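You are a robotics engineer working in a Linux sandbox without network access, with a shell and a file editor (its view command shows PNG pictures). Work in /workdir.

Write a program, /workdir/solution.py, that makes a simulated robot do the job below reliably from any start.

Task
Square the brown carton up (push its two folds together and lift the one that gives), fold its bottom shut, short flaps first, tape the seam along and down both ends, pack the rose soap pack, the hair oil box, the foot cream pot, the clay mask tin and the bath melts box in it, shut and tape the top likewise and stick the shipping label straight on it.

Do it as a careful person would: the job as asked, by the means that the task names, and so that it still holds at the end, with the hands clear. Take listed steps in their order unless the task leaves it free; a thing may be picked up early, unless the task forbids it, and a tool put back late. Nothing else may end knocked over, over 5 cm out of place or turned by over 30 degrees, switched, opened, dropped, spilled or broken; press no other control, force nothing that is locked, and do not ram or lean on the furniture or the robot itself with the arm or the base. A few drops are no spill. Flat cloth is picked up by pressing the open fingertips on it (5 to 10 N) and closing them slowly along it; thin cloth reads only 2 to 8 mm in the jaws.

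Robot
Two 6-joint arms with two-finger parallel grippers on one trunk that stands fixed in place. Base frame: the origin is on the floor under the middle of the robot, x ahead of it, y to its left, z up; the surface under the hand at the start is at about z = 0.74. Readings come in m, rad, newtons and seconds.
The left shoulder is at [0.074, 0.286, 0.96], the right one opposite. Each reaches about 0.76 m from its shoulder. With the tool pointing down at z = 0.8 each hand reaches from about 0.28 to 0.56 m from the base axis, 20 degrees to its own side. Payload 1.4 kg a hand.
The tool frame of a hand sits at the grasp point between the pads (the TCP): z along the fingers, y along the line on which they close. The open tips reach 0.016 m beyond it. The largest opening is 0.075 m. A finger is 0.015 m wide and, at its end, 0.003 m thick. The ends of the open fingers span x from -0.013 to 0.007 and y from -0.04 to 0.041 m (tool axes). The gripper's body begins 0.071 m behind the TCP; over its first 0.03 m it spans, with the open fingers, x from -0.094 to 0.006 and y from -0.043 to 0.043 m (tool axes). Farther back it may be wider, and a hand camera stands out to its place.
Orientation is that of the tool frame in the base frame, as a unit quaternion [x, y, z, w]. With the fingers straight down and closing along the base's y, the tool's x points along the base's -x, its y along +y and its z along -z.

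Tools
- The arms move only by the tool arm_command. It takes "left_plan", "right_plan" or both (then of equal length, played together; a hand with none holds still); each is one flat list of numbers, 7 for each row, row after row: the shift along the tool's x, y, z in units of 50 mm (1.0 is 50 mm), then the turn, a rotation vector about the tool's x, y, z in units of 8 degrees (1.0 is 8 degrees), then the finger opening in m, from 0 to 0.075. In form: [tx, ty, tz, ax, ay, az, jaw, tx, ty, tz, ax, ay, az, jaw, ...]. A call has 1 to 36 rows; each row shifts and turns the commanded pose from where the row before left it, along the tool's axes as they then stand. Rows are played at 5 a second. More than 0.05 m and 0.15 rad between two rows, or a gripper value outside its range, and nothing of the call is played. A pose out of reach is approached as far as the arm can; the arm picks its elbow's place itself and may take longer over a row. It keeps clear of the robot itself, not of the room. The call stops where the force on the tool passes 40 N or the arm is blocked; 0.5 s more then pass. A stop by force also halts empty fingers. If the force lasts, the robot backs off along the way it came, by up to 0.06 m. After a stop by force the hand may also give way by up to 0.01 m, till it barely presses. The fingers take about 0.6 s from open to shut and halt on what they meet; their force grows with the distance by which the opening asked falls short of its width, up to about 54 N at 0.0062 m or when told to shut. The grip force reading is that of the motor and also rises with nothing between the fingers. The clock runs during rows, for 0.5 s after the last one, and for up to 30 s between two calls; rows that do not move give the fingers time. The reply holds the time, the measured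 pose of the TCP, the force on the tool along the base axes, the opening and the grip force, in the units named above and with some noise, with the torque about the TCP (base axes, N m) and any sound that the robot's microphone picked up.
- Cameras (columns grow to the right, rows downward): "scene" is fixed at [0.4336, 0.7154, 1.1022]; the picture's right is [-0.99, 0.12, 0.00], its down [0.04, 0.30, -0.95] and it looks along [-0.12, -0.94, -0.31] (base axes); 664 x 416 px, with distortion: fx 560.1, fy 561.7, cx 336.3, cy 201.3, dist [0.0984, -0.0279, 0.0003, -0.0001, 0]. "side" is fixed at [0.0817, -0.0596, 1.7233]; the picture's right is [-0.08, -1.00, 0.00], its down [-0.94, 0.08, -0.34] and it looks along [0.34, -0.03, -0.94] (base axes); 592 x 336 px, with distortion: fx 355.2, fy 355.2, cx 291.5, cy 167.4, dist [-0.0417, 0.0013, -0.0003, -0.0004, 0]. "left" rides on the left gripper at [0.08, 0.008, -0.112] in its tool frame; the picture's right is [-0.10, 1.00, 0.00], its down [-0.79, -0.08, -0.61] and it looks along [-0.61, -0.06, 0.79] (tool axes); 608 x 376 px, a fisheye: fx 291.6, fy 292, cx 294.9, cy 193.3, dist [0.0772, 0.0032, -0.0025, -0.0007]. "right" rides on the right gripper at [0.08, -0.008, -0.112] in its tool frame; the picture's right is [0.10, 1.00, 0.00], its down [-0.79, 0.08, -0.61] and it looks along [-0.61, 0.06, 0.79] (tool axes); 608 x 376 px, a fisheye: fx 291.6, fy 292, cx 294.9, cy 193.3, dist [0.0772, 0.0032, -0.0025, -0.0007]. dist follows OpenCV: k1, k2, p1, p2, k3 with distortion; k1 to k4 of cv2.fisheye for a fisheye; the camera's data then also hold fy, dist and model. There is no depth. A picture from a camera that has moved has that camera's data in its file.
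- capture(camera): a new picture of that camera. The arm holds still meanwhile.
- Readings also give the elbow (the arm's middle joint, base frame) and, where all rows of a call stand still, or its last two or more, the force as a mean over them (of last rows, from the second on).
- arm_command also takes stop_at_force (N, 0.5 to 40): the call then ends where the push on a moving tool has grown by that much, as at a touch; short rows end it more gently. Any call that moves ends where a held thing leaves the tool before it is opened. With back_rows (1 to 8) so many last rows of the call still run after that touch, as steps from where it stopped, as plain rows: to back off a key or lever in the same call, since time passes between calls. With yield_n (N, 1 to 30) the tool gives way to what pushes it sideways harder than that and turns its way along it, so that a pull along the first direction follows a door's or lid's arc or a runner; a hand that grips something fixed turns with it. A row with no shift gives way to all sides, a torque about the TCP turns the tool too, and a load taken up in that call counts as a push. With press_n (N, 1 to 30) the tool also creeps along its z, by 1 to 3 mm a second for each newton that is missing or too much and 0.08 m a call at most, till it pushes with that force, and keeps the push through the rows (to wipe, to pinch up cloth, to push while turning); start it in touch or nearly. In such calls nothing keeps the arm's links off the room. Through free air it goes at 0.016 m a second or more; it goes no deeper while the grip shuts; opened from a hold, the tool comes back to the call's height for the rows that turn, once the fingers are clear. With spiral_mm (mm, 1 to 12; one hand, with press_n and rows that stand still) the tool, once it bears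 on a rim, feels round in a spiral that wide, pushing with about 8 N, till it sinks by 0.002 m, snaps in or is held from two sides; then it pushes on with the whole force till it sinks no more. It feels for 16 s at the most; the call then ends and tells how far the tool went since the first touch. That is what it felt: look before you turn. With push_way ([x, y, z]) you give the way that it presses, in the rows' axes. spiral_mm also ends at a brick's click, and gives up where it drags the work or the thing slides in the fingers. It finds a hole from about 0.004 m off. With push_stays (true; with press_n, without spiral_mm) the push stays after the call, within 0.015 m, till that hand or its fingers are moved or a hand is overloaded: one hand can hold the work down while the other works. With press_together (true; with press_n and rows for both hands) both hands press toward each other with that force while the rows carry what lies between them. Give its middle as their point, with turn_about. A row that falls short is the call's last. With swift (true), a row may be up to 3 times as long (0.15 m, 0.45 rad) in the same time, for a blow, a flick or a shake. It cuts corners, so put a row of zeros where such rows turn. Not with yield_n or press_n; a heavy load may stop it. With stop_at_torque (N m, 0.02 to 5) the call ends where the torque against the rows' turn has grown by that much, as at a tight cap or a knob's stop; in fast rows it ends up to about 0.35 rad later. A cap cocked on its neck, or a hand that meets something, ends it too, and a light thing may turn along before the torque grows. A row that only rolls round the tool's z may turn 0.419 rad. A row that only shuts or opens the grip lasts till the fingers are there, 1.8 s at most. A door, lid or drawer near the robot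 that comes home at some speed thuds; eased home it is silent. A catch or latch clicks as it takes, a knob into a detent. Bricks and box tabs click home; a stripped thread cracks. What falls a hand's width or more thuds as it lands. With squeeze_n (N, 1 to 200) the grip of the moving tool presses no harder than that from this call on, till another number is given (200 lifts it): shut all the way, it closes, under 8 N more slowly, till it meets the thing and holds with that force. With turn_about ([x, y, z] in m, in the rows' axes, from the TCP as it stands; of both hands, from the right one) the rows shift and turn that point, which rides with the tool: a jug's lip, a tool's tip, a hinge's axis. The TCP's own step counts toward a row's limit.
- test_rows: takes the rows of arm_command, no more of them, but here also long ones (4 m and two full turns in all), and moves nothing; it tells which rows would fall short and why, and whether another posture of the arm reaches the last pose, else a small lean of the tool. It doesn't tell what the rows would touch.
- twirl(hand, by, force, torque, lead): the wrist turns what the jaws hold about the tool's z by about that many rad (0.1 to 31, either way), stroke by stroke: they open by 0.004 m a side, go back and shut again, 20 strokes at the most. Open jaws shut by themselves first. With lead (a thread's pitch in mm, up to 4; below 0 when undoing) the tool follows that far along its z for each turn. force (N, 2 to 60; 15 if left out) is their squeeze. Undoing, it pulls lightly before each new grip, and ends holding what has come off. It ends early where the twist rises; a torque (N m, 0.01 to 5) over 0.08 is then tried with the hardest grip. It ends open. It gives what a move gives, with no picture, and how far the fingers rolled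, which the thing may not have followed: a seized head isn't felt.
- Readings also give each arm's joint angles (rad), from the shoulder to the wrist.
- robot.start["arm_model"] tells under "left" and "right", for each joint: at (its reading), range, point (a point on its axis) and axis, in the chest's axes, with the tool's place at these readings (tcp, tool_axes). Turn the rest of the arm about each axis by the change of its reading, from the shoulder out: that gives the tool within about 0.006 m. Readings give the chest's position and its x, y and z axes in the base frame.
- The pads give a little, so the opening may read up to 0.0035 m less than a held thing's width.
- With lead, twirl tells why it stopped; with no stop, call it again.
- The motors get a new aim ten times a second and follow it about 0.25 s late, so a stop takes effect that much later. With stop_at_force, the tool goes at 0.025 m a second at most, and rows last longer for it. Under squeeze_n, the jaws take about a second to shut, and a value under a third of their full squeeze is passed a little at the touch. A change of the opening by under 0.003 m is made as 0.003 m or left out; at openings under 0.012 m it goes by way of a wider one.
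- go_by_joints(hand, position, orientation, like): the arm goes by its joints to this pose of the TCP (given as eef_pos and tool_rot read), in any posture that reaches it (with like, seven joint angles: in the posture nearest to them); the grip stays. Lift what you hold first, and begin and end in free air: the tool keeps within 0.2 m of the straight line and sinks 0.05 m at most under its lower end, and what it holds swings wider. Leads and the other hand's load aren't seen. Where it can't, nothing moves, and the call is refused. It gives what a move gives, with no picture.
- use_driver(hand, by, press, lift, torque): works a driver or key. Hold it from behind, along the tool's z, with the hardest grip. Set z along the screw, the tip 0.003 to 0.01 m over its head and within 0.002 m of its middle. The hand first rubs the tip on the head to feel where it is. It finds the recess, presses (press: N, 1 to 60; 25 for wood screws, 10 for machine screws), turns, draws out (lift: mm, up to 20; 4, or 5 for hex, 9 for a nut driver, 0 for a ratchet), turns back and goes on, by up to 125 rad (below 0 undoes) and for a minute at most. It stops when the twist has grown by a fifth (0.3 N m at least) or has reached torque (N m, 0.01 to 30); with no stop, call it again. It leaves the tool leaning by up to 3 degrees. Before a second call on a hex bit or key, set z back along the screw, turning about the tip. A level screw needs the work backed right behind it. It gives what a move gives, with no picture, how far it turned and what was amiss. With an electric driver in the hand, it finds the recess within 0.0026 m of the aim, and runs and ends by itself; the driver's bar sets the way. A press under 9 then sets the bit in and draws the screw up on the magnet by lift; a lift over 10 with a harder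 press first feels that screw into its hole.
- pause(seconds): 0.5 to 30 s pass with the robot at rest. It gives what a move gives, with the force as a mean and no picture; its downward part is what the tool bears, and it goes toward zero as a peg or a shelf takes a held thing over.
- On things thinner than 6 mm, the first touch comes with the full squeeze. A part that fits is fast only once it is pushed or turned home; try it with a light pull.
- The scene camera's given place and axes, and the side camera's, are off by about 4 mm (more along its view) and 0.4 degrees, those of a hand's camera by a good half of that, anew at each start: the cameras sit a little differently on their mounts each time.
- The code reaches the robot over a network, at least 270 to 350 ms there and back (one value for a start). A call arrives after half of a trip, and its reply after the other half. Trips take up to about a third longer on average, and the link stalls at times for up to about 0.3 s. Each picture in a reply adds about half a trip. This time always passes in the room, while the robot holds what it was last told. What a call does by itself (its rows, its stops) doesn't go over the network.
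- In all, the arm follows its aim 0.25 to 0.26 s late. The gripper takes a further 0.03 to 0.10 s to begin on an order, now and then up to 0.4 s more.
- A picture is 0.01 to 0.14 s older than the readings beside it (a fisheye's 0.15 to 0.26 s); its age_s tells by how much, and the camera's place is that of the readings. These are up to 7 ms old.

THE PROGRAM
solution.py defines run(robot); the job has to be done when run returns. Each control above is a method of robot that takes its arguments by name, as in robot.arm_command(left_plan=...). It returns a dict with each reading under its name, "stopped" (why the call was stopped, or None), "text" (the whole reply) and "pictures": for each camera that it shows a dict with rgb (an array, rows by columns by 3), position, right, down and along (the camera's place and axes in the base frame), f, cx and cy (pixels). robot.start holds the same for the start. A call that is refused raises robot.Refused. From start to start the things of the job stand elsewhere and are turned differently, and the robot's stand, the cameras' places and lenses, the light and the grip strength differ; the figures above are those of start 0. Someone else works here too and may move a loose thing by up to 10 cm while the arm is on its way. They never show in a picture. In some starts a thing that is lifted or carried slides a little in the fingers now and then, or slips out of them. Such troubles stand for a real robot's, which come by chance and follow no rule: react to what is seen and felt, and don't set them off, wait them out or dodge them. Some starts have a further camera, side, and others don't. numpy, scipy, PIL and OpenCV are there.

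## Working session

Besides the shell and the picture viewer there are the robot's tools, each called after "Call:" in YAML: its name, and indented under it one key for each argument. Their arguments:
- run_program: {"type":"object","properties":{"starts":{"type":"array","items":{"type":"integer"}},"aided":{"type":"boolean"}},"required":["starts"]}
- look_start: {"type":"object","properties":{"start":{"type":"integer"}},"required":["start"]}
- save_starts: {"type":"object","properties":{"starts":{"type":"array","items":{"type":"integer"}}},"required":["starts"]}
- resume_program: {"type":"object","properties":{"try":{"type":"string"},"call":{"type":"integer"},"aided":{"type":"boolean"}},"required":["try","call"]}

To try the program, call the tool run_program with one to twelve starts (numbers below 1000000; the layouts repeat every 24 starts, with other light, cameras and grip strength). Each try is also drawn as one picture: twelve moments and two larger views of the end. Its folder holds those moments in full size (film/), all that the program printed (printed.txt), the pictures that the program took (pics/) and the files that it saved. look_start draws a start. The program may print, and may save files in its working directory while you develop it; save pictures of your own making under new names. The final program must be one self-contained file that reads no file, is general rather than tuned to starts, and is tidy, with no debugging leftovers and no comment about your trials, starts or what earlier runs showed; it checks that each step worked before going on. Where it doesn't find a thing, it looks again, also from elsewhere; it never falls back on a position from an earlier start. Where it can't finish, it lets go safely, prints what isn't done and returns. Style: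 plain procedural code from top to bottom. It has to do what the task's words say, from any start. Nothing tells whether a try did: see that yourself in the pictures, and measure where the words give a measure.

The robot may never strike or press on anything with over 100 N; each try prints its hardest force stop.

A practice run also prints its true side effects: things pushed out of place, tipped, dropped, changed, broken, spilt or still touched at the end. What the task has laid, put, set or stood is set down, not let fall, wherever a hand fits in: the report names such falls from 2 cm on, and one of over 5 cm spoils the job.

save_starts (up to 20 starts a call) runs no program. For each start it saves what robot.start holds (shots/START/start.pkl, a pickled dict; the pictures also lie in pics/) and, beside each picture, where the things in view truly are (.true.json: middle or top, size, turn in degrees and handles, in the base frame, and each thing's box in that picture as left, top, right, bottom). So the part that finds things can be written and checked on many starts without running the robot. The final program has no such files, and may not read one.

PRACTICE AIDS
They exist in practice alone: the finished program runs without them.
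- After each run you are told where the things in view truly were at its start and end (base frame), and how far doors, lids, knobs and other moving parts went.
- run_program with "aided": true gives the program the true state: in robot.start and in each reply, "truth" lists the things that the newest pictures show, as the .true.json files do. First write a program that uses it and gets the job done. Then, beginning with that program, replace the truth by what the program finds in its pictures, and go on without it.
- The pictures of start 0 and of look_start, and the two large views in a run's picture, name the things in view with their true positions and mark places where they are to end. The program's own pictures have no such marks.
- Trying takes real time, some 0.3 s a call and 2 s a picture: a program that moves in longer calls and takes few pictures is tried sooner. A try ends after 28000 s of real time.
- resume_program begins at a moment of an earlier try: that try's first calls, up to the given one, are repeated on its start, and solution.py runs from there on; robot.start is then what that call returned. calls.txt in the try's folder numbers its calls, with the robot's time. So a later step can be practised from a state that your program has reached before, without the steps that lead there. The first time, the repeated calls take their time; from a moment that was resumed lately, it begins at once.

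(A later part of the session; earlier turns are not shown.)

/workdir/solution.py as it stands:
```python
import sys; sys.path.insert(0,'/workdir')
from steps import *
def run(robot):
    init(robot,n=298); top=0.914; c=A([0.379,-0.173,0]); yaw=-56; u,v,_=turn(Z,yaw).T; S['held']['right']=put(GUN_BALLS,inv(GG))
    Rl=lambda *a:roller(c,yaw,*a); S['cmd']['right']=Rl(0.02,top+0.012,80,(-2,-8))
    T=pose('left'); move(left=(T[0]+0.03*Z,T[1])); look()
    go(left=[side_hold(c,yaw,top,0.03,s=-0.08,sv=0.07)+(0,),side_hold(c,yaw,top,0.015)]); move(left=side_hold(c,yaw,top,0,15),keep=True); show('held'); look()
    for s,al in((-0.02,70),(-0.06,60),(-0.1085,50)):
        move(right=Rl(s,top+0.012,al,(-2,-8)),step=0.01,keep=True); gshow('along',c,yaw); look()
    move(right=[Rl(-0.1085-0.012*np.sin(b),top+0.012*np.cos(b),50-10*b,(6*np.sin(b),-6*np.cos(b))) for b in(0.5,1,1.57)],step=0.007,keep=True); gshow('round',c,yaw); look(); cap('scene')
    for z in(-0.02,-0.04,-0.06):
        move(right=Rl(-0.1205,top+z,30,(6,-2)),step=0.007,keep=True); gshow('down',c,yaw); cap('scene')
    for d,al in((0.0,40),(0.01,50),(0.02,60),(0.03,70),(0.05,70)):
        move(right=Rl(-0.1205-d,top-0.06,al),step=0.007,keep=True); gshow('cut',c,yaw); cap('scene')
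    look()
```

```bash
cd /workdir; for k in 016 017 018 019; do echo "#### $k"; ls runs | grep ^$k; grep -v '^\[ \|^\[-' runs/${k}_start3/log.txt | head -24| cut -c1-110 | sed 's/ [fblr][BT]=0//g'; done; cat runs/019_start3/solution.py | head -30
```

```text
#### 016
016_start3
[38] above t=60 | l 299 399 1000 F 0 0 0 w0.0 | r 349 -60 962 F 4 0 -4 w21.7
     roller [ 0.402 -0.071  0.771] alpha 64 axle z -0.008 [0.03, 0.28, 0.06]
[39] press t=63 | l 299 399 1000 F 0 0 0 w0.0 | r 351 -61 945 F -1 0 10 w21.7
     roller [ 0.411 -0.072  0.756] alpha 62 axle z -0.008 [-0.33, -0.38, -0.11]
[40] pull t=67 | l 299 399 1000 F -1 0 0 w0.0 | r 279 -60 939 F 3 0 5 w21.7
     roller [ 0.35  -0.076  0.756] alpha 59 axle z 0.020 [-0.11, -0.78, 0.12]
[42] lift t=71 | l 299 399 1000 F 0 0 0 w0.0 | r 268 -58 983 F -1 0 -7 w21.7
     roller [ 0.323 -0.07   0.793] alpha 64 axle z -0.005 [0.09, 0.14, -0.04]
[45] press t=76 | l 299 399 1000 F -1 0 -1 w0.0 | r 294 -58 942 F -1 0 10 w21.7
     roller [ 0.357 -0.071  0.755] alpha 62 axle z 0.003 [-0.27, -0.43, -0.08]
[46] push t=80 | l 299 400 1000 F -2 0 -1 w0.0 | r 368 -61 947 F -1 0 10 w21.7
     roller [ 0.423 -0.071  0.757] alpha 64 axle z -0.008 [-0.25, -0.28, -0.09]
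[47] lift t=83 | l 299 400 1000 F 0 0 1 w0.0 | r 367 -64 995 F 0 0 -7 w21.7
     roller [ 0.422 -0.074  0.805] alpha 64 axle z -0.016 [0.06, 0.17, 0.0]
[53] above t=91 | l 299 400 1000 F -1 0 -1 w0.0 | r 511 -368 957 F 0 0 -1 w21.7
     roller [ 0.524 -0.405  0.762] alpha 69 axle z -0.003 [0.15, 0.18, -0.04]
[54] press t=94 | l 299 400 1000 F -1 0 0 w0.0 | r 518 -369 942 F -1 1 11 w21.7
     roller [ 0.541 -0.413  0.75 ] alpha 66 axle z -0.026 [-0.47, 0.12, -0.15]
[55] pull t=99 | l 299 400 1000 F 0 0 0 w0.0 | r 482 -311 936 F 3 -2 6 w21.7
     roller [ 0.51  -0.37   0.749] alpha 61 axle z -0.007 [-0.84, -0.33, 0.1]
[57] lift t=102 | l 299 400 1000 F 0 0 0 w0.0 | r 471 -298 978 F -1 -1 -7 w21.7
     roller [ 0.489 -0.339  0.785] alpha 67 axle z -0.011 [0.16, 0.0, 0.0]
[60] press t=107 | l 299 400 1000 F 1 -1 0 w0.0 | r 490 -320 940 F -1 1 11 w21.7
     roller [ 0.515 -0.368  0.749] alpha 64 axle z -0.025 [-0.55, 0.09, -0.16]
#### 017
017_start3
[8]  t=14 | l 363 26 770 F 1 -1 0 w0.0 | r 352 -379 772 F -2 1 1 w0.0
[9] touch t=16 | l 358 27 755 F -3 6 12 w0.0 | r 347 -376 757 F -6 -3 30 w0.0
[11] in t=18 | l 356 23 755 F -5 20 26 w0.0 | r 347 -373 757 F -9 -8 30 w0.0
   carton [0.375, -0.105, 0.742] -90.0 0 bW=178 lW=2 rW=2
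[13] th 2 t=19 | l 356 23 755 F -2 19 26 w0.0 | r 348 -372 758 F -8 -9 28 w0.0
   carton [0.375, -0.105, 0.742] -90.0 0 bW=178 lW=2 rW=2
[15] th 6 t=21 | l 356 23 755 F -2 21 28 w0.0 | r 351 -350 764 F 3 -2 0 w0.0
   carton [0.377, -0.095, 0.742] -90.0 0 bW=178 lW=2 rW=2
[17] th 10 t=23 | l 356 23 755 F -2 20 28 w0.0 | r 354 -345 776 F 1 -3 -2 w0.0
   carton [0.378, -0.092, 0.744] -90.0 1 bW=178 lW=2 rW=2
[19] th 16 t=25 | l 356 23 755 F -2 21 28 w0.0 | r 354 -344 792 F 1 -3 -2 w0.0
   carton [0.378, -0.091, 0.749] -90.0 4 bW=178 lW=2 rW=2
[21] th 25 t=26 | l 356 23 755 F -2 21 28 w0.0 | r 353 -342 811 F 1 -2 -2 w0.0
   carton [0.378, -0.091, 0.754] -90.0 7 bW=178 lW=2 rW=2
[23] th 40 t=28 | l 356 23 755 F -3 22 28 w0.0 | r 356 -337 836 F 0 -4 -1 w0.0
   carton [0.378, -0.09, 0.762] -90.0 11 bW=178 lW=2 rW=2
[25] th 60 t=31 | l 356 23 755 F -2 20 26 w0.0 | r 357 -311 862 F -1 -4 -1 w0.0
   carton [0.379, -0.092, 0.742] -90.0 0 bW=138 lW=41 rW=41
[27] th 80 t=33 | l 356 23 755 F -2 19 26 w0.0 | r 357 -281 882 F -3 -15 16 w0.0
   carton [0.38, -0.092, 0.742] -89.0 0 bW=126 lW=53 rW=53
[29] th 95 t=35 | l 356 24 755 F -2 19 26 w0.0 | r 356 -263 887 F -8 -21 30 w0.0
   carton [0.38, -0.092, 0.742] -89.0 0 bW=119 lW=60 rW=60
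[33]  t=40 | l 356 23 755 F -2 20 27 w0.0 | r 354 -327 901 F 0 1 -1 w0.0
   carton [0.38, -0.092, 0.742] -89.0 0 bW=160 lW=19 rW=19
#### 018
018_start3
[8]  t=14 | l 374 18 767 F 0 0 1 w0.0 | r 366 -339 788 F -8 1 35 w73.4
   STOPPED stopped in row 4 (left hand): the force on the tool changed by as much as was asked; the c
[9] touch t=16 | l 370 20 757 F 0 1 1 w0.0 | r 367 -337 794 F -3 2 12 w74.5
   STOPPED stopped in row 3 (right hand): the force on the tool changed by as much as was asked; the 
[10] touch t=17 | l 370 20 757 F -1 1 2 w0.0 | r 365 -336 793 F 2 -1 0 w75.1
[13]  t=21 | l 370 20 757 F 0 0 -1 w0.0 | r 364 -334 787 F -6 1 24 w73.7
[15] in t=23 | l 370 10 758 F -3 9 10 w0.0 | r 364 -328 783 F -3 -5 25 w74.5
   carton [0.376, -0.106, 0.742] -90.0 0 bW=178 lW=2 rW=2
[17] th 2 t=26 | l 369 6 761 F -1 19 9 w0.0 | r 361 -324 783 F -2 -15 25 w75.1
   carton [0.376, -0.106, 0.742] -90.0 0 bW=178 lW=2 rW=2
[19] th 6 t=28 | l 369 6 761 F 0 16 7 w0.0 | r 363 -324 786 F 0 -16 9 w75.1
   carton [0.376, -0.106, 0.742] -90.0 0 bW=178 lW=2 rW=2
[21] th 12 t=29 | l 375 -19 774 F -1 1 0 w0.0 | r 362 -299 808 F 0 -1 -2 w75.1
   carton [0.378, -0.131, 0.742] -89.0 0 bW=178 lW=2 rW=2
[23] th 20 t=31 | l 373 -14 770 F 0 1 1 w0.0 | r 367 -300 826 F 0 -1 -2 w75.1
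   carton [0.378, -0.131, 0.742] -89.0 0 bW=178 lW=2 rW=2
[25] th 30 t=33 | l 372 -7 765 F -3 2 2 w0.0 | r 370 -297 846 F 3 -1 -1 w75.1
   carton [0.378, -0.131, 0.742] -89.0 0 bW=178 lW=2 rW=2
[27] th 45 t=35 | l 370 -3 762 F 0 0 1 w0.0 | r 371 -275 869 F 0 0 -2 w75.1
   carton [0.378, -0.131, 0.742] -89.0 0 bW=178 lW=2 rW=2
[29] th 60 t=37 | l 370 -3 762 F 0 0 1 w0.0 | r 371 -243 887 F 0 -1 -2 w75.1
   carton [0.378, -0.131, 0.742] -89.0 0 bW=178 lW=2 rW=2
[31] th 75 t=40 | l 370 -3 762 F 0 0 0 w0.0 | r 369 -206 899 F 0 -1 -2 w75.1
   carton [0.378, -0.131, 0.742] -89.0 0 bW=178 lW=2 rW=2
#### 019
019_start3
[8]  t=14 | l 345 21 764 F 1 -1 0 w0.0 | r 347 -346 783 F 1 0 -1 w75.1
   STOPPED stopped in row 4 (left hand): the force on the tool changed by as much as was asked; the c
[9] touch t=16 | l 343 20 757 F 2 2 4 w0.0 | r 346 -346 782 F 0 0 -1 w75.1
   STOPPED stopped in row 4 (right hand): the force on the tool changed by as much as was asked; the 
[10] touch t=18 | l 343 20 757 F 0 2 3 w0.0 | r 346 -344 775 F 0 -1 0 w75.1
[11]  t=19 | l 346 19 758 F -2 1 1 w0.0 | r 345 -345 775 F 2 -2 5 w74.8
[13] in t=21 | l 345 11 757 F -3 3 2 w0.0 | r 345 -341 773 F -2 -8 10 w75.1
   carton [0.375, -0.106, 0.742] -90.0 0 bW=178 lW=2 rW=2
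[15] th 2 t=23 | l 346 4 762 F -1 12 1 w0.0 | r 341 -327 775 F -2 -15 15 w75.1
   carton [0.374, -0.109, 0.742] -89.0 0 bW=178 lW=2 rW=2
[17] th 6 t=25 | l 346 5 761 F -2 12 1 w0.0 | r 343 -326 783 F 0 -11 -3 w75.1
   carton [0.374, -0.108, 0.744] -89.0 1 bW=178 lW=2 rW=2
[19] th 12 t=27 | l 346 6 760 F -4 11 2 w0.0 | r 344 -326 796 F 0 -11 0 w75.1
   carton [0.375, -0.108, 0.748] -89.0 3 bW=178 lW=2 rW=2
[21] th 20 t=29 | l 347 8 759 F 1 6 5 w0.0 | r 348 -323 818 F 2 -8 -2 w75.1
   carton [0.376, -0.106, 0.754] -88.0 7 bW=178 lW=2 rW=2
[23] th 30 t=31 | l 345 11 757 F 2 5 7 w0.0 | r 349 -317 839 F 1 -7 -1 w75.1
   carton [0.377, -0.102, 0.761] -88.0 10 bW=178 lW=2 rW=2
[25] th 45 t=33 | l 345 11 757 F 2 5 6 w0.0 | r 357 -304 865 F 1 -12 1 w75.1
   carton [0.382, -0.099, 0.77] -87.0 15 bW=178 lW=2 rW=2
[27] th 60 t=35 | l 346 11 757 F 0 5 6 w0.0 | r 364 -291 885 F 0 -18 4 w75.1
   carton [0.384, -0.096, 0.777] -86.0 20 bW=178 lW=2 rW=2
[29] th 75 t=38 | l 346 14 757 F 2 8 8 w0.0 | r 363 -275 898 F 2 -26 9 w75.1
   carton [0.383, -0.092, 0.783] -86.0 23 bW=178 lW=2 rW=2
import sys; sys.path.insert(0,'/workdir')
from dev import *
def run(robot):
    init(robot); O=A([0.375,-0.105,0]); u=A([0,-1.,0]); v=A([1.,0,0])
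    P=lambda s,z,t=-0.025:O+s*u+t*v+z*Z
    RL=tool([0.25,-0.5,-1],[-1,0,0])
    def V(s,z,lam,F=None):
        R=turn(v,lam)@tool([0.4,0,-1],[-1,0,0]); c=P(s,z+0.0025); T=(c+0.0375*R[:,1]-0.016*R[:,2],R)
        return T if F is None else loaded('right',T,c,F[0]*u+F[1]*Z)
    def K(th,d,lam=None,F=None,shift=0):
        t=np.radians(th); cs,cz=0.105+0.15*np.cos(t),0.7437+0.15*np.sin(t); z=cz+0.004-d
        lam=np.degrees(np.arcsin(d/0.075)) if lam is None else lam
        if th>90-lam: s=cs+(z-cz)/np.tan(t)+0.004/np.sin(t)
        else: s=cs+0.004*np.sin(t)-(cz-0.004*np.cos(t)-z)*np.tan(np.radians(lam))
        return V(s+shift,z,lam,F)
    jgo('left',tip(P(-0.118,0.88),RL),jaw=0); jgo('right',V(0.268,0.86,25),jaw=0.075)
    go(left=tip(P(-0.118,0.752),RL),right=V(0.268,0.752,25)); show()
    touch('left',-0.02*Z); show('touch'); touch('right',-0.02*Z); show('touch'); print(pose('left')[0]-tip(P(-0.118,0.74),RL)[0],pose('right')[0]-V(0.268,0.74,25)[0])
    go(left=tip(P(-0.118,0.743),RL),right=V(0.268,0.742,25)); show(); cap('right')
    def Lf(F): c=P(-0.110,0.743); return loaded('left',tip(c,RL),c,F*u-3*Z)
    move(left=Lf(2),right=K(2,0.0115,25,(-2,0)),step=0.005,keep=True); show('in'); look()
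    for th,d,lam,F in((2,0.0115,25,14),(6,0.0115,25,14),(12,0.0115,25,12),(20,0.0115,25,8),(30,0.012,25,5),(45,0.016,22,4),(60,0.02,19,4)):
        move(left=Lf(F),right=K(th,d,lam,(-F,0)),step=0.01,keep=True); show('th %d'%th); look()
    for th in(75,90):
        move(right=K(th,0.02,None,(-4,-3 if th<80 else -8)),step=0.01,keep=True); show('th %d'%th); look()
    cap('scene'); rel('left',A([-0.02,0.06,0.06])); rel('left',A([-0.03,0.1,0.1]))
    for th,d,sh,F in((105,0.02,0,(-2,-8)),(120,0.018,0,(-1,-6)),(135,0.014,0.04,(0,-3)),(150,0.011,0.09,(0,-3)),(163,0.007,0.125,(0,-3))):
        move(right=K(th,d,None,F,sh),step=0.01,keep=True); show('th %d'%th); look()
    cap('scene')
    for th,d,sh in((150,0.011,0.09),(135,0.014,0.04),(120,0.014,0.02),(100,0.014,0.02)):
```

```bash
cd /workdir; for k in 003 004 005 006 007 008 010 011 012; do d=runs/${k}_start3; echo "#### $k"; ls $d | tr '\n' ' '; (cat $d/log.txt 2>/dev/null || cat $d/printed.txt) | grep -v '^\[ \|^\[-' | head -22| cut -c1-150 | sed 's/ [fblr][BT]=0//g'; done | cut -c1-150 | head -150
```

```text
#### 003
calls.txt film film.png pics printed.txt solution.py /workdir/runs/003_start3 True ['.link', 'solution.py', 'printed.txt', 'pics'] 3.13.15 (main, Aug 
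['Refused', 'start']
1.0201694965362549 ['stopped', 'text', 't', 'left_eef_pos', 'left_tool_rot', 'left_force', 'left_mean force', 'left_torque', 'left_width', 'left_finge
t: 1.1
left_eef_pos: [0.2507, 0.4693, 1.0145]
left_tool_rot: [-0.004, 1.0, 0.004, -0.001]
left_force: [-0.8, 0.5, 0.6]
left_mean force: [-0.24, 0.07, -0.02]
left_torque: [0.01, -0.02, 0.01]
left_width: 0.0751
left_finger_force: 0.1
left_joint angles: [-0.621, 0.07, 0.0, 1.616, 1.452, 1.578, -0.613]
left_elbow: [0.0908, 0.3219, 1.2229]
right_eef_pos: [0.2578, -0.0876, 1.0078]
right_tool_rot: [-0.006, 1.0, 0.005, 0.0]
right_force: [-0.3, 0.2, -0.2]
right_mean force: [-0.27, -0.2, -0.1]
right_torque: [0.01, -0.01, 0.01]
right_width: 0.0751
right_finger_force: 0.1
right_joint angles: [0.717, 0.19, 0.0, 1.506, 1.438, 1.562, 0.705]
right_elbow: [0.1129, -0.254, 1.219]
#### 004
calls.txt film film.png pics printed.txt solution.py [2]  t=5 | l p=[0.251 0.469 1.014] F=[-0.  0.  0.] w=0.0751 | r p=[ 0.501 -0.441  0.871] F=[-2. -
[6]  t=9 | l p=[0.251 0.469 1.014] F=[-1. -0.  1.] w=0.0751 | r p=[ 0.544 -0.461  0.839] F=[-1.  0. -1.] w=0.0751
[10]  t=15 | l p=[0.251 0.469 1.014] F=[ 0. -0.  0.] w=0.0751 | r p=[ 0.5   -0.4    0.841] F=[ 5. -2.  0.] w=0.0751
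[14]  t=21 | l p=[0.251 0.469 1.014] F=[-0. -0. -0.] w=0.0751 | r p=[ 0.481 -0.401  0.841] F=[ 2. -1.  1.] w=0.0751
[17]  t=26 | l p=[0.251 0.469 1.014] F=[ 0. -0. -1.] w=0.0751 | r p=[ 0.501 -0.499  0.841] F=[-1. -0. -2.] w=0.0751
[20]  t=31 | l p=[0.251 0.469 1.014] F=[1. 1. 2.] w=0.0751 | r p=[ 0.401 -0.459  0.84 ] F=[ 4. -2. -1.] w=0.0751
   unreachable right [ 0.5  -0.52  0.82] (array([-0.525,  1.376,  0.24 ,  1.772,  1.174, -2.146]), np.float64(-0.2355685959623819))
   unreachable right [ 0.5  -0.52  0.82] (array([-0.525,  1.376,  0.24 ,  1.772,  1.174, -2.146]), np.float64(-0.2355685959623819))
   unreachable right [ 0.5  -0.52  0.82] (array([-0.525,  1.376,  0.24 ,  1.772,  1.174, -2.146]), np.float64(-0.2355685959623819))
[24]  t=37 | l p=[0.251 0.469 1.014] F=[-1.  0. -0.] w=0.0751 | r p=[ 0.496 -0.517  0.822] F=[-4.  3. -0.] w=0.0751
   unreachable right [ 0.5  -0.46  0.9 ] (array([-0.319,  1.218,  0.24 ,  1.683,  1.571, -0.319]), np.float64(-0.1473672957022809))
   unreachable right [ 0.5  -0.46  0.9 ] (array([-0.319,  1.218,  0.24 ,  1.683,  1.571, -0.319]), np.float64(-0.1473672957022809))
   unreachable right [ 0.5  -0.46  0.9 ] (array([-0.319,  1.218,  0.24 ,  1.683,  1.571, -0.319]), np.float64(-0.1473672957022809))
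[28]  t=43 | l p=[0.251 0.469 1.014] F=[-0.  0. -0.] w=0.0751 | r p=[ 0.498 -0.46   0.891] F=[ 3. -2.  0.] w=0.0751
[31]  t=49 | l p=[0.251 0.469 1.014] F=[-1.  0.  1.] w=0.0751 | r p=[ 0.499 -0.381  0.819] F=[-2.  0.  0.] w=0.0751
[35]  t=55 | l p=[0.251 0.469 1.014] F=[ 0.  0. -0.] w=0.0751 | r p=[ 0.5   -0.298  0.902] F=[-5. -1. -2.] w=0.0751
[38]  t=59 | l p=[0.251 0.469 1.014] F=[0. 0. 0.] w=0.0751 | r p=[ 0.58  -0.161  0.88 ] F=[-5. -1. -1.] w=0.0751
[42]  t=63 | l p=[0.251 0.469 1.014] F=[0. 0. 1.] w=0.0751 | r p=[ 0.568 -0.16   0.867] F=[-2. -0. -1.] w=0.0751
#### 005
calls.txt film film.png pics printed.txt solution.py [2]  t=5 | l p=[0.374 0.021 0.897] F=[-3.  3.  0.] w=0.0000 | r p=[ 0.375 -0.376  0.879] F=[ 1. -
[5]  t=9 | l p=[0.374 0.021 0.776] F=[ 2. -0. -2.] w=0.0000 | r p=[ 0.37  -0.371  0.779] F=[0. 0. 5.] w=0.0000
   STOPPED stopped in row 2 (left hand): the force on the tool changed by as much as was asked; the commanded pose now lies on the row's line, as far 
[6] touch L t=10 | l p=[0.373 0.022 0.762] F=[ 2. -0. -3.] w=0.0000 | r p=[ 0.37 -0.37  0.78] F=[ 0. -0. -0.] w=0.0000
   STOPPED stopped in row 1 (right hand): the force on the tool changed by as much as was asked; the commanded pose now lies on the row's line, as far
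[7] touch R t=12 | l p=[0.374 0.022 0.762] F=[ 1. -0.  0.] w=0.0000 | r p=[ 0.369 -0.369  0.778] F=[ 2.  0. -2.] w=0.0000
[12]  t=15 | l p=[0.375 0.013 0.765] F=[-2.  1. -1.] w=0.0000 | r p=[ 0.37  -0.369  0.78 ] F=[ 3. -1. -1.] w=0.0000
[13] push t=16 | l p=[0.375 0.013 0.765] F=[-2.  2. -0.] w=0.0000 | r p=[ 0.369 -0.365  0.78 ] F=[ 3. -1. -1.] w=0.0000
[14] push t=17 | l p=[0.375 0.013 0.765] F=[-2.  1. -0.] w=0.0000 | r p=[ 0.368 -0.36   0.779] F=[ 3. -2. -2.] w=0.0000
[15] push t=18 | l p=[0.375 0.013 0.765] F=[-1.  2. -0.] w=0.0000 | r p=[ 0.369 -0.355  0.779] F=[ 4. -1. -2.] w=0.0000
[16] push t=20 | l p=[0.375 0.013 0.765] F=[-1.  2.  1.] w=0.0000 | r p=[ 0.369 -0.352  0.78 ] F=[ 4. -2. -1.] w=0.0000
[17] push t=20 | l p=[0.375 0.013 0.765] F=[-1.  0.  1.] w=0.0000 | r p=[ 0.369 -0.346  0.78 ] F=[ 3. -1. -2.] w=0.0000
   carton [0.375, -0.105, 0.742] -90.0 0 {'back B': 0.0, 'back wall': 178.0, 'left B': 0.0, 'left T': 0.0, 'left wall': 2.0, 'right B': -0.0, 'right w
[19] th 5 t=22 | l p=[0.375 0.013 0.765] F=[-1.  0. -1.] w=0.0000 | r p=[ 0.37  -0.344  0.793] F=[ 3. -2. -1.] w=0.0000
   carton [0.375, -0.105, 0.742] -90.0 0 {'back B': 0.0, 'back wall': 178.0, 'left B': 0.0, 'left T': 0.0, 'left wall': 2.0, 'right B': -0.0, 'right w
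[21] th 10 t=24 | l p=[0.375 0.013 0.766] F=[-1. -0.  0.] w=0.0000 | r p=[ 0.372 -0.345  0.802] F=[ 1. -0. -2.] w=0.0000
   carton [0.375, -0.105, 0.742] -90.0 0 {'back B': 0.0, 'back wall': 178.0, 'left B': 0.0, 'left T': 0.0, 'left wall': 2.0, 'right B': -0.0, 'right w
[23] th 20 t=26 | l p=[0.375 0.013 0.766] F=[-0.  0.  0.] w=0.0000 | r p=[ 0.369 -0.338  0.826] F=[-1. -1. -2.] w=0.0000
   carton [0.375, -0.105, 0.742] -90.0 0 {'back B': 0.0, 'back wall': 178.0, 'left B': 0.0, 'left T': 0.0, 'left wall': 2.0, 'right B': -0.0, 'right w
[25] th 30 t=28 | l p=[0.375 0.013 0.766] F=[-1.  1.  0.] w=0.0000 | r p=[ 0.369 -0.325  0.848] F=[ 0. -1. -2.] w=0.0000
   carton [0.375, -0.105, 0.742] -90.0 0 {'back B': 0.0, 'back wall': 178.0, 'left B': 0.0, 'left T': 0.0, 'left wall': 2.0, 'right B': -0.0, 'right w
[27] th 45 t=30 | l p=[0.375 0.013 0.766] F=[-1.  1. -1.] w=0.0000 | r p=[ 0.368 -0.303  0.879] F=[-0.  0. -2.] w=0.0000
#### 006
calls.txt film film.png log.txt pics printed.txt solution.py [3]  t=6 | l p=[0.375 0.02  0.897] F=[-1.  0. -1.] w=0.0000 | r p=[ 0.374 -0.376  0.879] 
[6]  t=10 | l p=[0.375 0.02  0.777] F=[ 0. -0. -1.] w=0.0000 | r p=[ 0.371 -0.373  0.781] F=[-4.  2.  6.] w=0.0000
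   STOPPED stopped in row 2 (left hand): the force on the tool changed by as much as was asked; the c
[7] touch L t=12 | l p=[0.371 0.02  0.759] F=[2. 1. 1.] w=0.0000 | r p=[ 0.371 -0.372  0.781] F=[ 0.  1. -0.] w=0.0000
   STOPPED stopped in row 2 (right hand): the force on the tool changed by as much as was asked; the 
[8] touch R t=14 | l p=[0.373 0.021 0.759] F=[ 0.  0. -0.] w=0.0000 | r p=[ 0.368 -0.365  0.774] F=[-1.  1. -0.] w=0.0000
[13]  t=17 | l p=[0.371 0.012 0.761] F=[-2.  2.  1.] w=0.0000 | r p=[ 0.368 -0.365  0.775] F=[ 1.  0. -1.] w=0.0000
[14] push t=18 | l p=[0.371 0.012 0.761] F=[-2.  1.  1.] w=0.0000 | r p=[ 0.368 -0.362  0.775] F=[ 3. -2. -2.] w=0.0000
[15] push t=19 | l p=[0.372 0.012 0.761] F=[0. 0. 1.] w=0.0000 | r p=[ 0.367 -0.357  0.775] F=[ 2. -1. -2.] w=0.0000
[16] push t=20 | l p=[0.372 0.012 0.761] F=[-1.  0.  1.] w=0.0000 | r p=[ 0.368 -0.353  0.775] F=[ 3. -2. -2.] w=0.0000
[17] push t=21 | l p=[0.372 0.012 0.761] F=[-2.  1.  0.] w=0.0000 | r p=[ 0.367 -0.348  0.775] F=[ 3. -2. -2.] w=0.0000
[18] push t=22 | l p=[0.372 0.012 0.761] F=[-1.  2.  1.] w=0.0000 | r p=[ 0.367 -0.343  0.775] F=[ 3. -2. -1.] w=0.0000
   carton [0.375, -0.105, 0.742] -90.0 0 {'back B': 0.0, 'back wall': 178.0, 'left B': 0.0, 'left T': 0.0, 'left wall': 2.0, 'right B': -0.0, 'right w
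[20] th 5 t=24 | l p=[0.372 0.012 0.762] F=[-1.  1.  1.] w=0.0000 | r p=[ 0.368 -0.34   0.788] F=[ 4. -2. -2.] w=0.0000
   carton [0.375, -0.105, 0.742] -90.0 0 {'back B': 0.0, 'back wall': 178.0, 'left B': 0.0, 'left T': 0.0, 'left wall': 2.0, 'right B': -0.0, 'right w
[22] th 10 t=26 | l p=[0.372 0.012 0.762] F=[-1.  1. -1.] w=0.0000 | r p=[ 0.37  -0.342  0.797] F=[ 0. -1. -2.] w=0.0000
   carton [0.375, -0.105, 0.742] -90.0 0 {'back B': 0.0, 'back wall': 178.0, 'left B': 0.0, 'left T': 0.0, 'left wall': 2.0, 'right B': -0.0, 'right w
[24] th 20 t=28 | l p=[0.372 0.012 0.762] F=[-1.  0.  0.] w=0.0000 | r p=[ 0.367 -0.335  0.822] F=[-0. -1. -1.] w=0.0000
   carton [0.375, -0.105, 0.742] -90.0 0 {'back B': 0.0, 'back wall': 178.0, 'left B': 0.0, 'left T': 0.0, 'left wall': 2.0, 'right B': -0.0, 'right w
[26] th 30 t=30 | l p=[0.372 0.012 0.762] F=[-1.  1.  0.] w=0.0000 | r p=[ 0.367 -0.323  0.846] F=[-0. -1. -2.] w=0.0000
   carton [0.375, -0.105, 0.742] -90.0 0 {'back B': 0.0, 'back wall': 178.0, 'front B': 0.0, 'left B': 0.0, 'left T': 0.0, 'left wall': 2.0, 'right B'
[28] th 45 t=32 | l p=[0.372 0.012 0.762] F=[-0.  2.  0.] w=0.0000 | r p=[ 0.367 -0.301  0.874] F=[ 0.  0. -1.] w=0.0000
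#### 007
calls.txt film film.png log.txt pics printed.txt solution.py [3]  t=6 | l 366 19 898 F 1 -1 0 w0.0 | r 345 -374 879 F -3 2 -1 w0.0
[6]  t=10 | l 364 21 776 F 0 0 -1 w0.0 | r 347 -373 779 F 1 -1 0 w0.0
   STOPPED stopped in row 2 (left hand): the force on the tool changed by as much as was asked; the c
[7] touch L t=12 | l 362 20 759 F 3 0 2 w0.0 | r 347 -373 779 F 0 1 0 w0.0
   STOPPED stopped in row 2 (right hand): the force on the tool changed by as much as was asked; the 
[8] touch R t=15 | l 363 20 759 F 0 1 1 w0.0 | r 344 -372 757 F 3 -1 3 w0.0
[9]  t=16 | l 361 11 760 F -3 1 2 w0.0 | r 345 -372 756 F -2 1 0 w0.0
[10] push t=17 | l 361 11 760 F -2 1 1 w0.0 | r 345 -368 756 F 4 -2 2 w0.0
[11] push t=18 | l 361 11 760 F -2 2 2 w0.0 | r 345 -368 756 F 3 -4 5 w0.0
[12] push t=19 | l 361 11 760 F -2 1 2 w0.0 | r 345 -367 756 F 3 -5 6 w0.0
[13] push t=20 | l 361 11 760 F -2 1 2 w0.0 | r 345 -365 756 F 1 -4 5 w0.0
   carton [0.375, -0.105, 0.742] -90.0 0 bW=178 lW=2
[16] th 5 t=22 | l 361 11 760 F -2 1 2 w0.0 | r 348 -356 765 F 0 -1 -2 w0.0
   carton [0.375, -0.102, 0.742] -90.0 0 bW=178 lW=2
[18] th 10 t=24 | l 361 11 760 F -2 2 3 w0.0 | r 349 -355 779 F 0 -3 -1 w0.0
   carton [0.376, -0.102, 0.746] -90.0 2 bW=178 lW=2
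[20] th 20 t=26 | l 361 11 760 F -1 2 3 w0.0 | r 350 -352 801 F 0 -3 -1 w0.0
   carton [0.376, -0.101, 0.752] -90.0 6 bW=178 lW=2
[22] th 30 t=28 | l 361 12 760 F -1 4 3 w0.0 | r 351 -348 823 F 1 -6 -2 w0.0
   carton [0.377, -0.1, 0.759] -89.0 9 bW=178 lW=2
[24] th 45 t=30 | l 361 13 760 F -1 6 5 w0.0 | r 350 -338 853 F 0 -12 1 w0.0
   carton [0.377, -0.095, 0.767] -90.0 14 bW=178 lW=2
#### 008
calls.txt film film.png log.txt pics printed.txt solution.py [6]  t=10 | l 361 17 758 F -4 8 10 w0.0 | r 345 -372 760 F 1 0 2 w0.0
[7] push t=13 | l 361 17 758 F -3 7 10 w0.0 | r 346 -350 756 F 2 -3 2 w0.0
   carton [0.378, -0.095, 0.743] -91.0 1 bW=178 lW=2
[9] lift t=16 | l 361 17 758 F -3 8 11 w0.0 | r 351 -345 804 F 1 -7 -1 w0.0
   carton [0.379, -0.094, 0.757] -90.0 7 bW=178 lW=2
   STOPPED stopped in row 19 (right hand): the arm was blocked (hand on something outside); the comma
[11] 90 t=22 | l 361 26 758 F 0 6 8 w0.0 | r 386 -315 886 F -1 -2 1 w0.0
   carton [0.39, -0.077, 0.781] -84.0 21 bW=178 lW=2
   STOPPED stopped in row 12 (right hand): the arm was blocked (hand on something outside); the comma
[13] 100 t=25 | l 361 32 758 F 1 4 5 w0.0 | r 383 -308 887 F -1 -2 1 w0.0
   carton [0.389, -0.07, 0.781] -85.0 21 bW=178 lW=2
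   carton [0.387, -0.075, 0.742] -86.0 0 bW=178 lW=2
[18] over 115 t=34 | l 320 283 956 F 0 0 -2 w0.0 | r 362 -162 884 F 0 0 0 w0.0
   carton [0.387, -0.075, 0.742] -86.0 0 bW=178 lW=2
[20] back t=37 | l 320 283 956 F 1 -1 -2 w0.0 | r 362 -304 863 F 0 0 2 w0.0
   carton [0.387, -0.075, 0.742] -86.0 0 bW=178 lW=2
[22] over 125 t=43 | l 320 283 956 F 0 0 0 w0.0 | r 362 -109 870 F -2 0 0 w0.0
   carton [0.387, -0.075, 0.742] -86.0 0 bW=178 lW=2
[24] back t=46 | l 320 283 957 F 1 0 -2 w0.0 | r 368 -257 876 F 0 0 2 w0.0
   carton [0.387, -0.075, 0.742] -86.0 0 bW=178 lW=2
[26] over 135 t=53 | l 320 283 957 F 0 0 -1 w0.0 | r 359 -92 858 F 0 -1 2 w0.0
   carton [0.387, -0.075, 0.742] -86.0 0 bW=178 lW=2
#### 010
#### 011
calls.txt film film.png log.txt pics pics.pkl printed.txt solution.py [5]  t=16 | l 453 -23 918 F -3 3 -1 w0.0 | r 373 -479 862 F 0 -3 -1 w75.1
   gun {'name': 'teal tape gun', 'centre': [0.408, -0.442, 0.769], 'size': [0.307, 0.125, 0.058], 'yaw': 15.0, 'tilt': 0, 'foot_top_z': [0.74, 0.798],
[10]  t=21 | l 453 -24 918 F -1 2 0 w0.0 | r 376 -481 762 F 1 1 -1 w75.1
[12] gripped t=23 | l 453 -24 918 F -2 2 0 w0.0 | r 375 -481 763 F 0 2 0 w22.0
   gun {'name': 'teal tape gun', 'centre': [0.411, -0.448, 0.769], 'size': [0.307, 0.125, 0.058], 'yaw': 25.0, 'tilt': 0, 'foot_top_z': [0.74, 0.798],
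[15] lift t=25 | l 453 -24 918 F -2 0 0 w0.0 | r 368 -483 785 F 0 0 -6 w22.0
   gun {'name': 'teal tape gun', 'centre': [0.403, -0.448, 0.788], 'size': [0.307, 0.125, 0.058], 'yaw': 25.0, 'tilt': 3, 'foot_top_z': [0.752, 0.825]
[20] lift t=30 | l 454 -24 917 F -1 1 0 w0.0 | r 372 -476 913 F 0 -1 -3 w21.7
   gun {'name': 'teal tape gun', 'centre': [0.408, -0.444, 0.918], 'size': [0.307, 0.125, 0.058], 'yaw': 25.0, 'tilt': 1, 'foot_top_z': [0.886, 0.951]
[25] up t=43 | l 454 -24 917 F -1 1 0 w0.0 | r 370 -198 1011 F -1 -2 -4 w21.7
   gun {'name': 'teal tape gun', 'centre': [0.387, -0.248, 0.988], 'size': [0.307, 0.125, 0.058], 'yaw': -60.0, 'tilt': 90, 'foot_top_z': [0.837, 1.13
t: 46.4
left_eef_pos: [0.4554, -0.0288, 0.9189]
left_tool_rot: [0.682, 0.688, -0.082, 0.233]ls: cannot access 'runs/010_start3': No such file or directory
cat: runs/010_start3/printed.txt: No such file or directory
```

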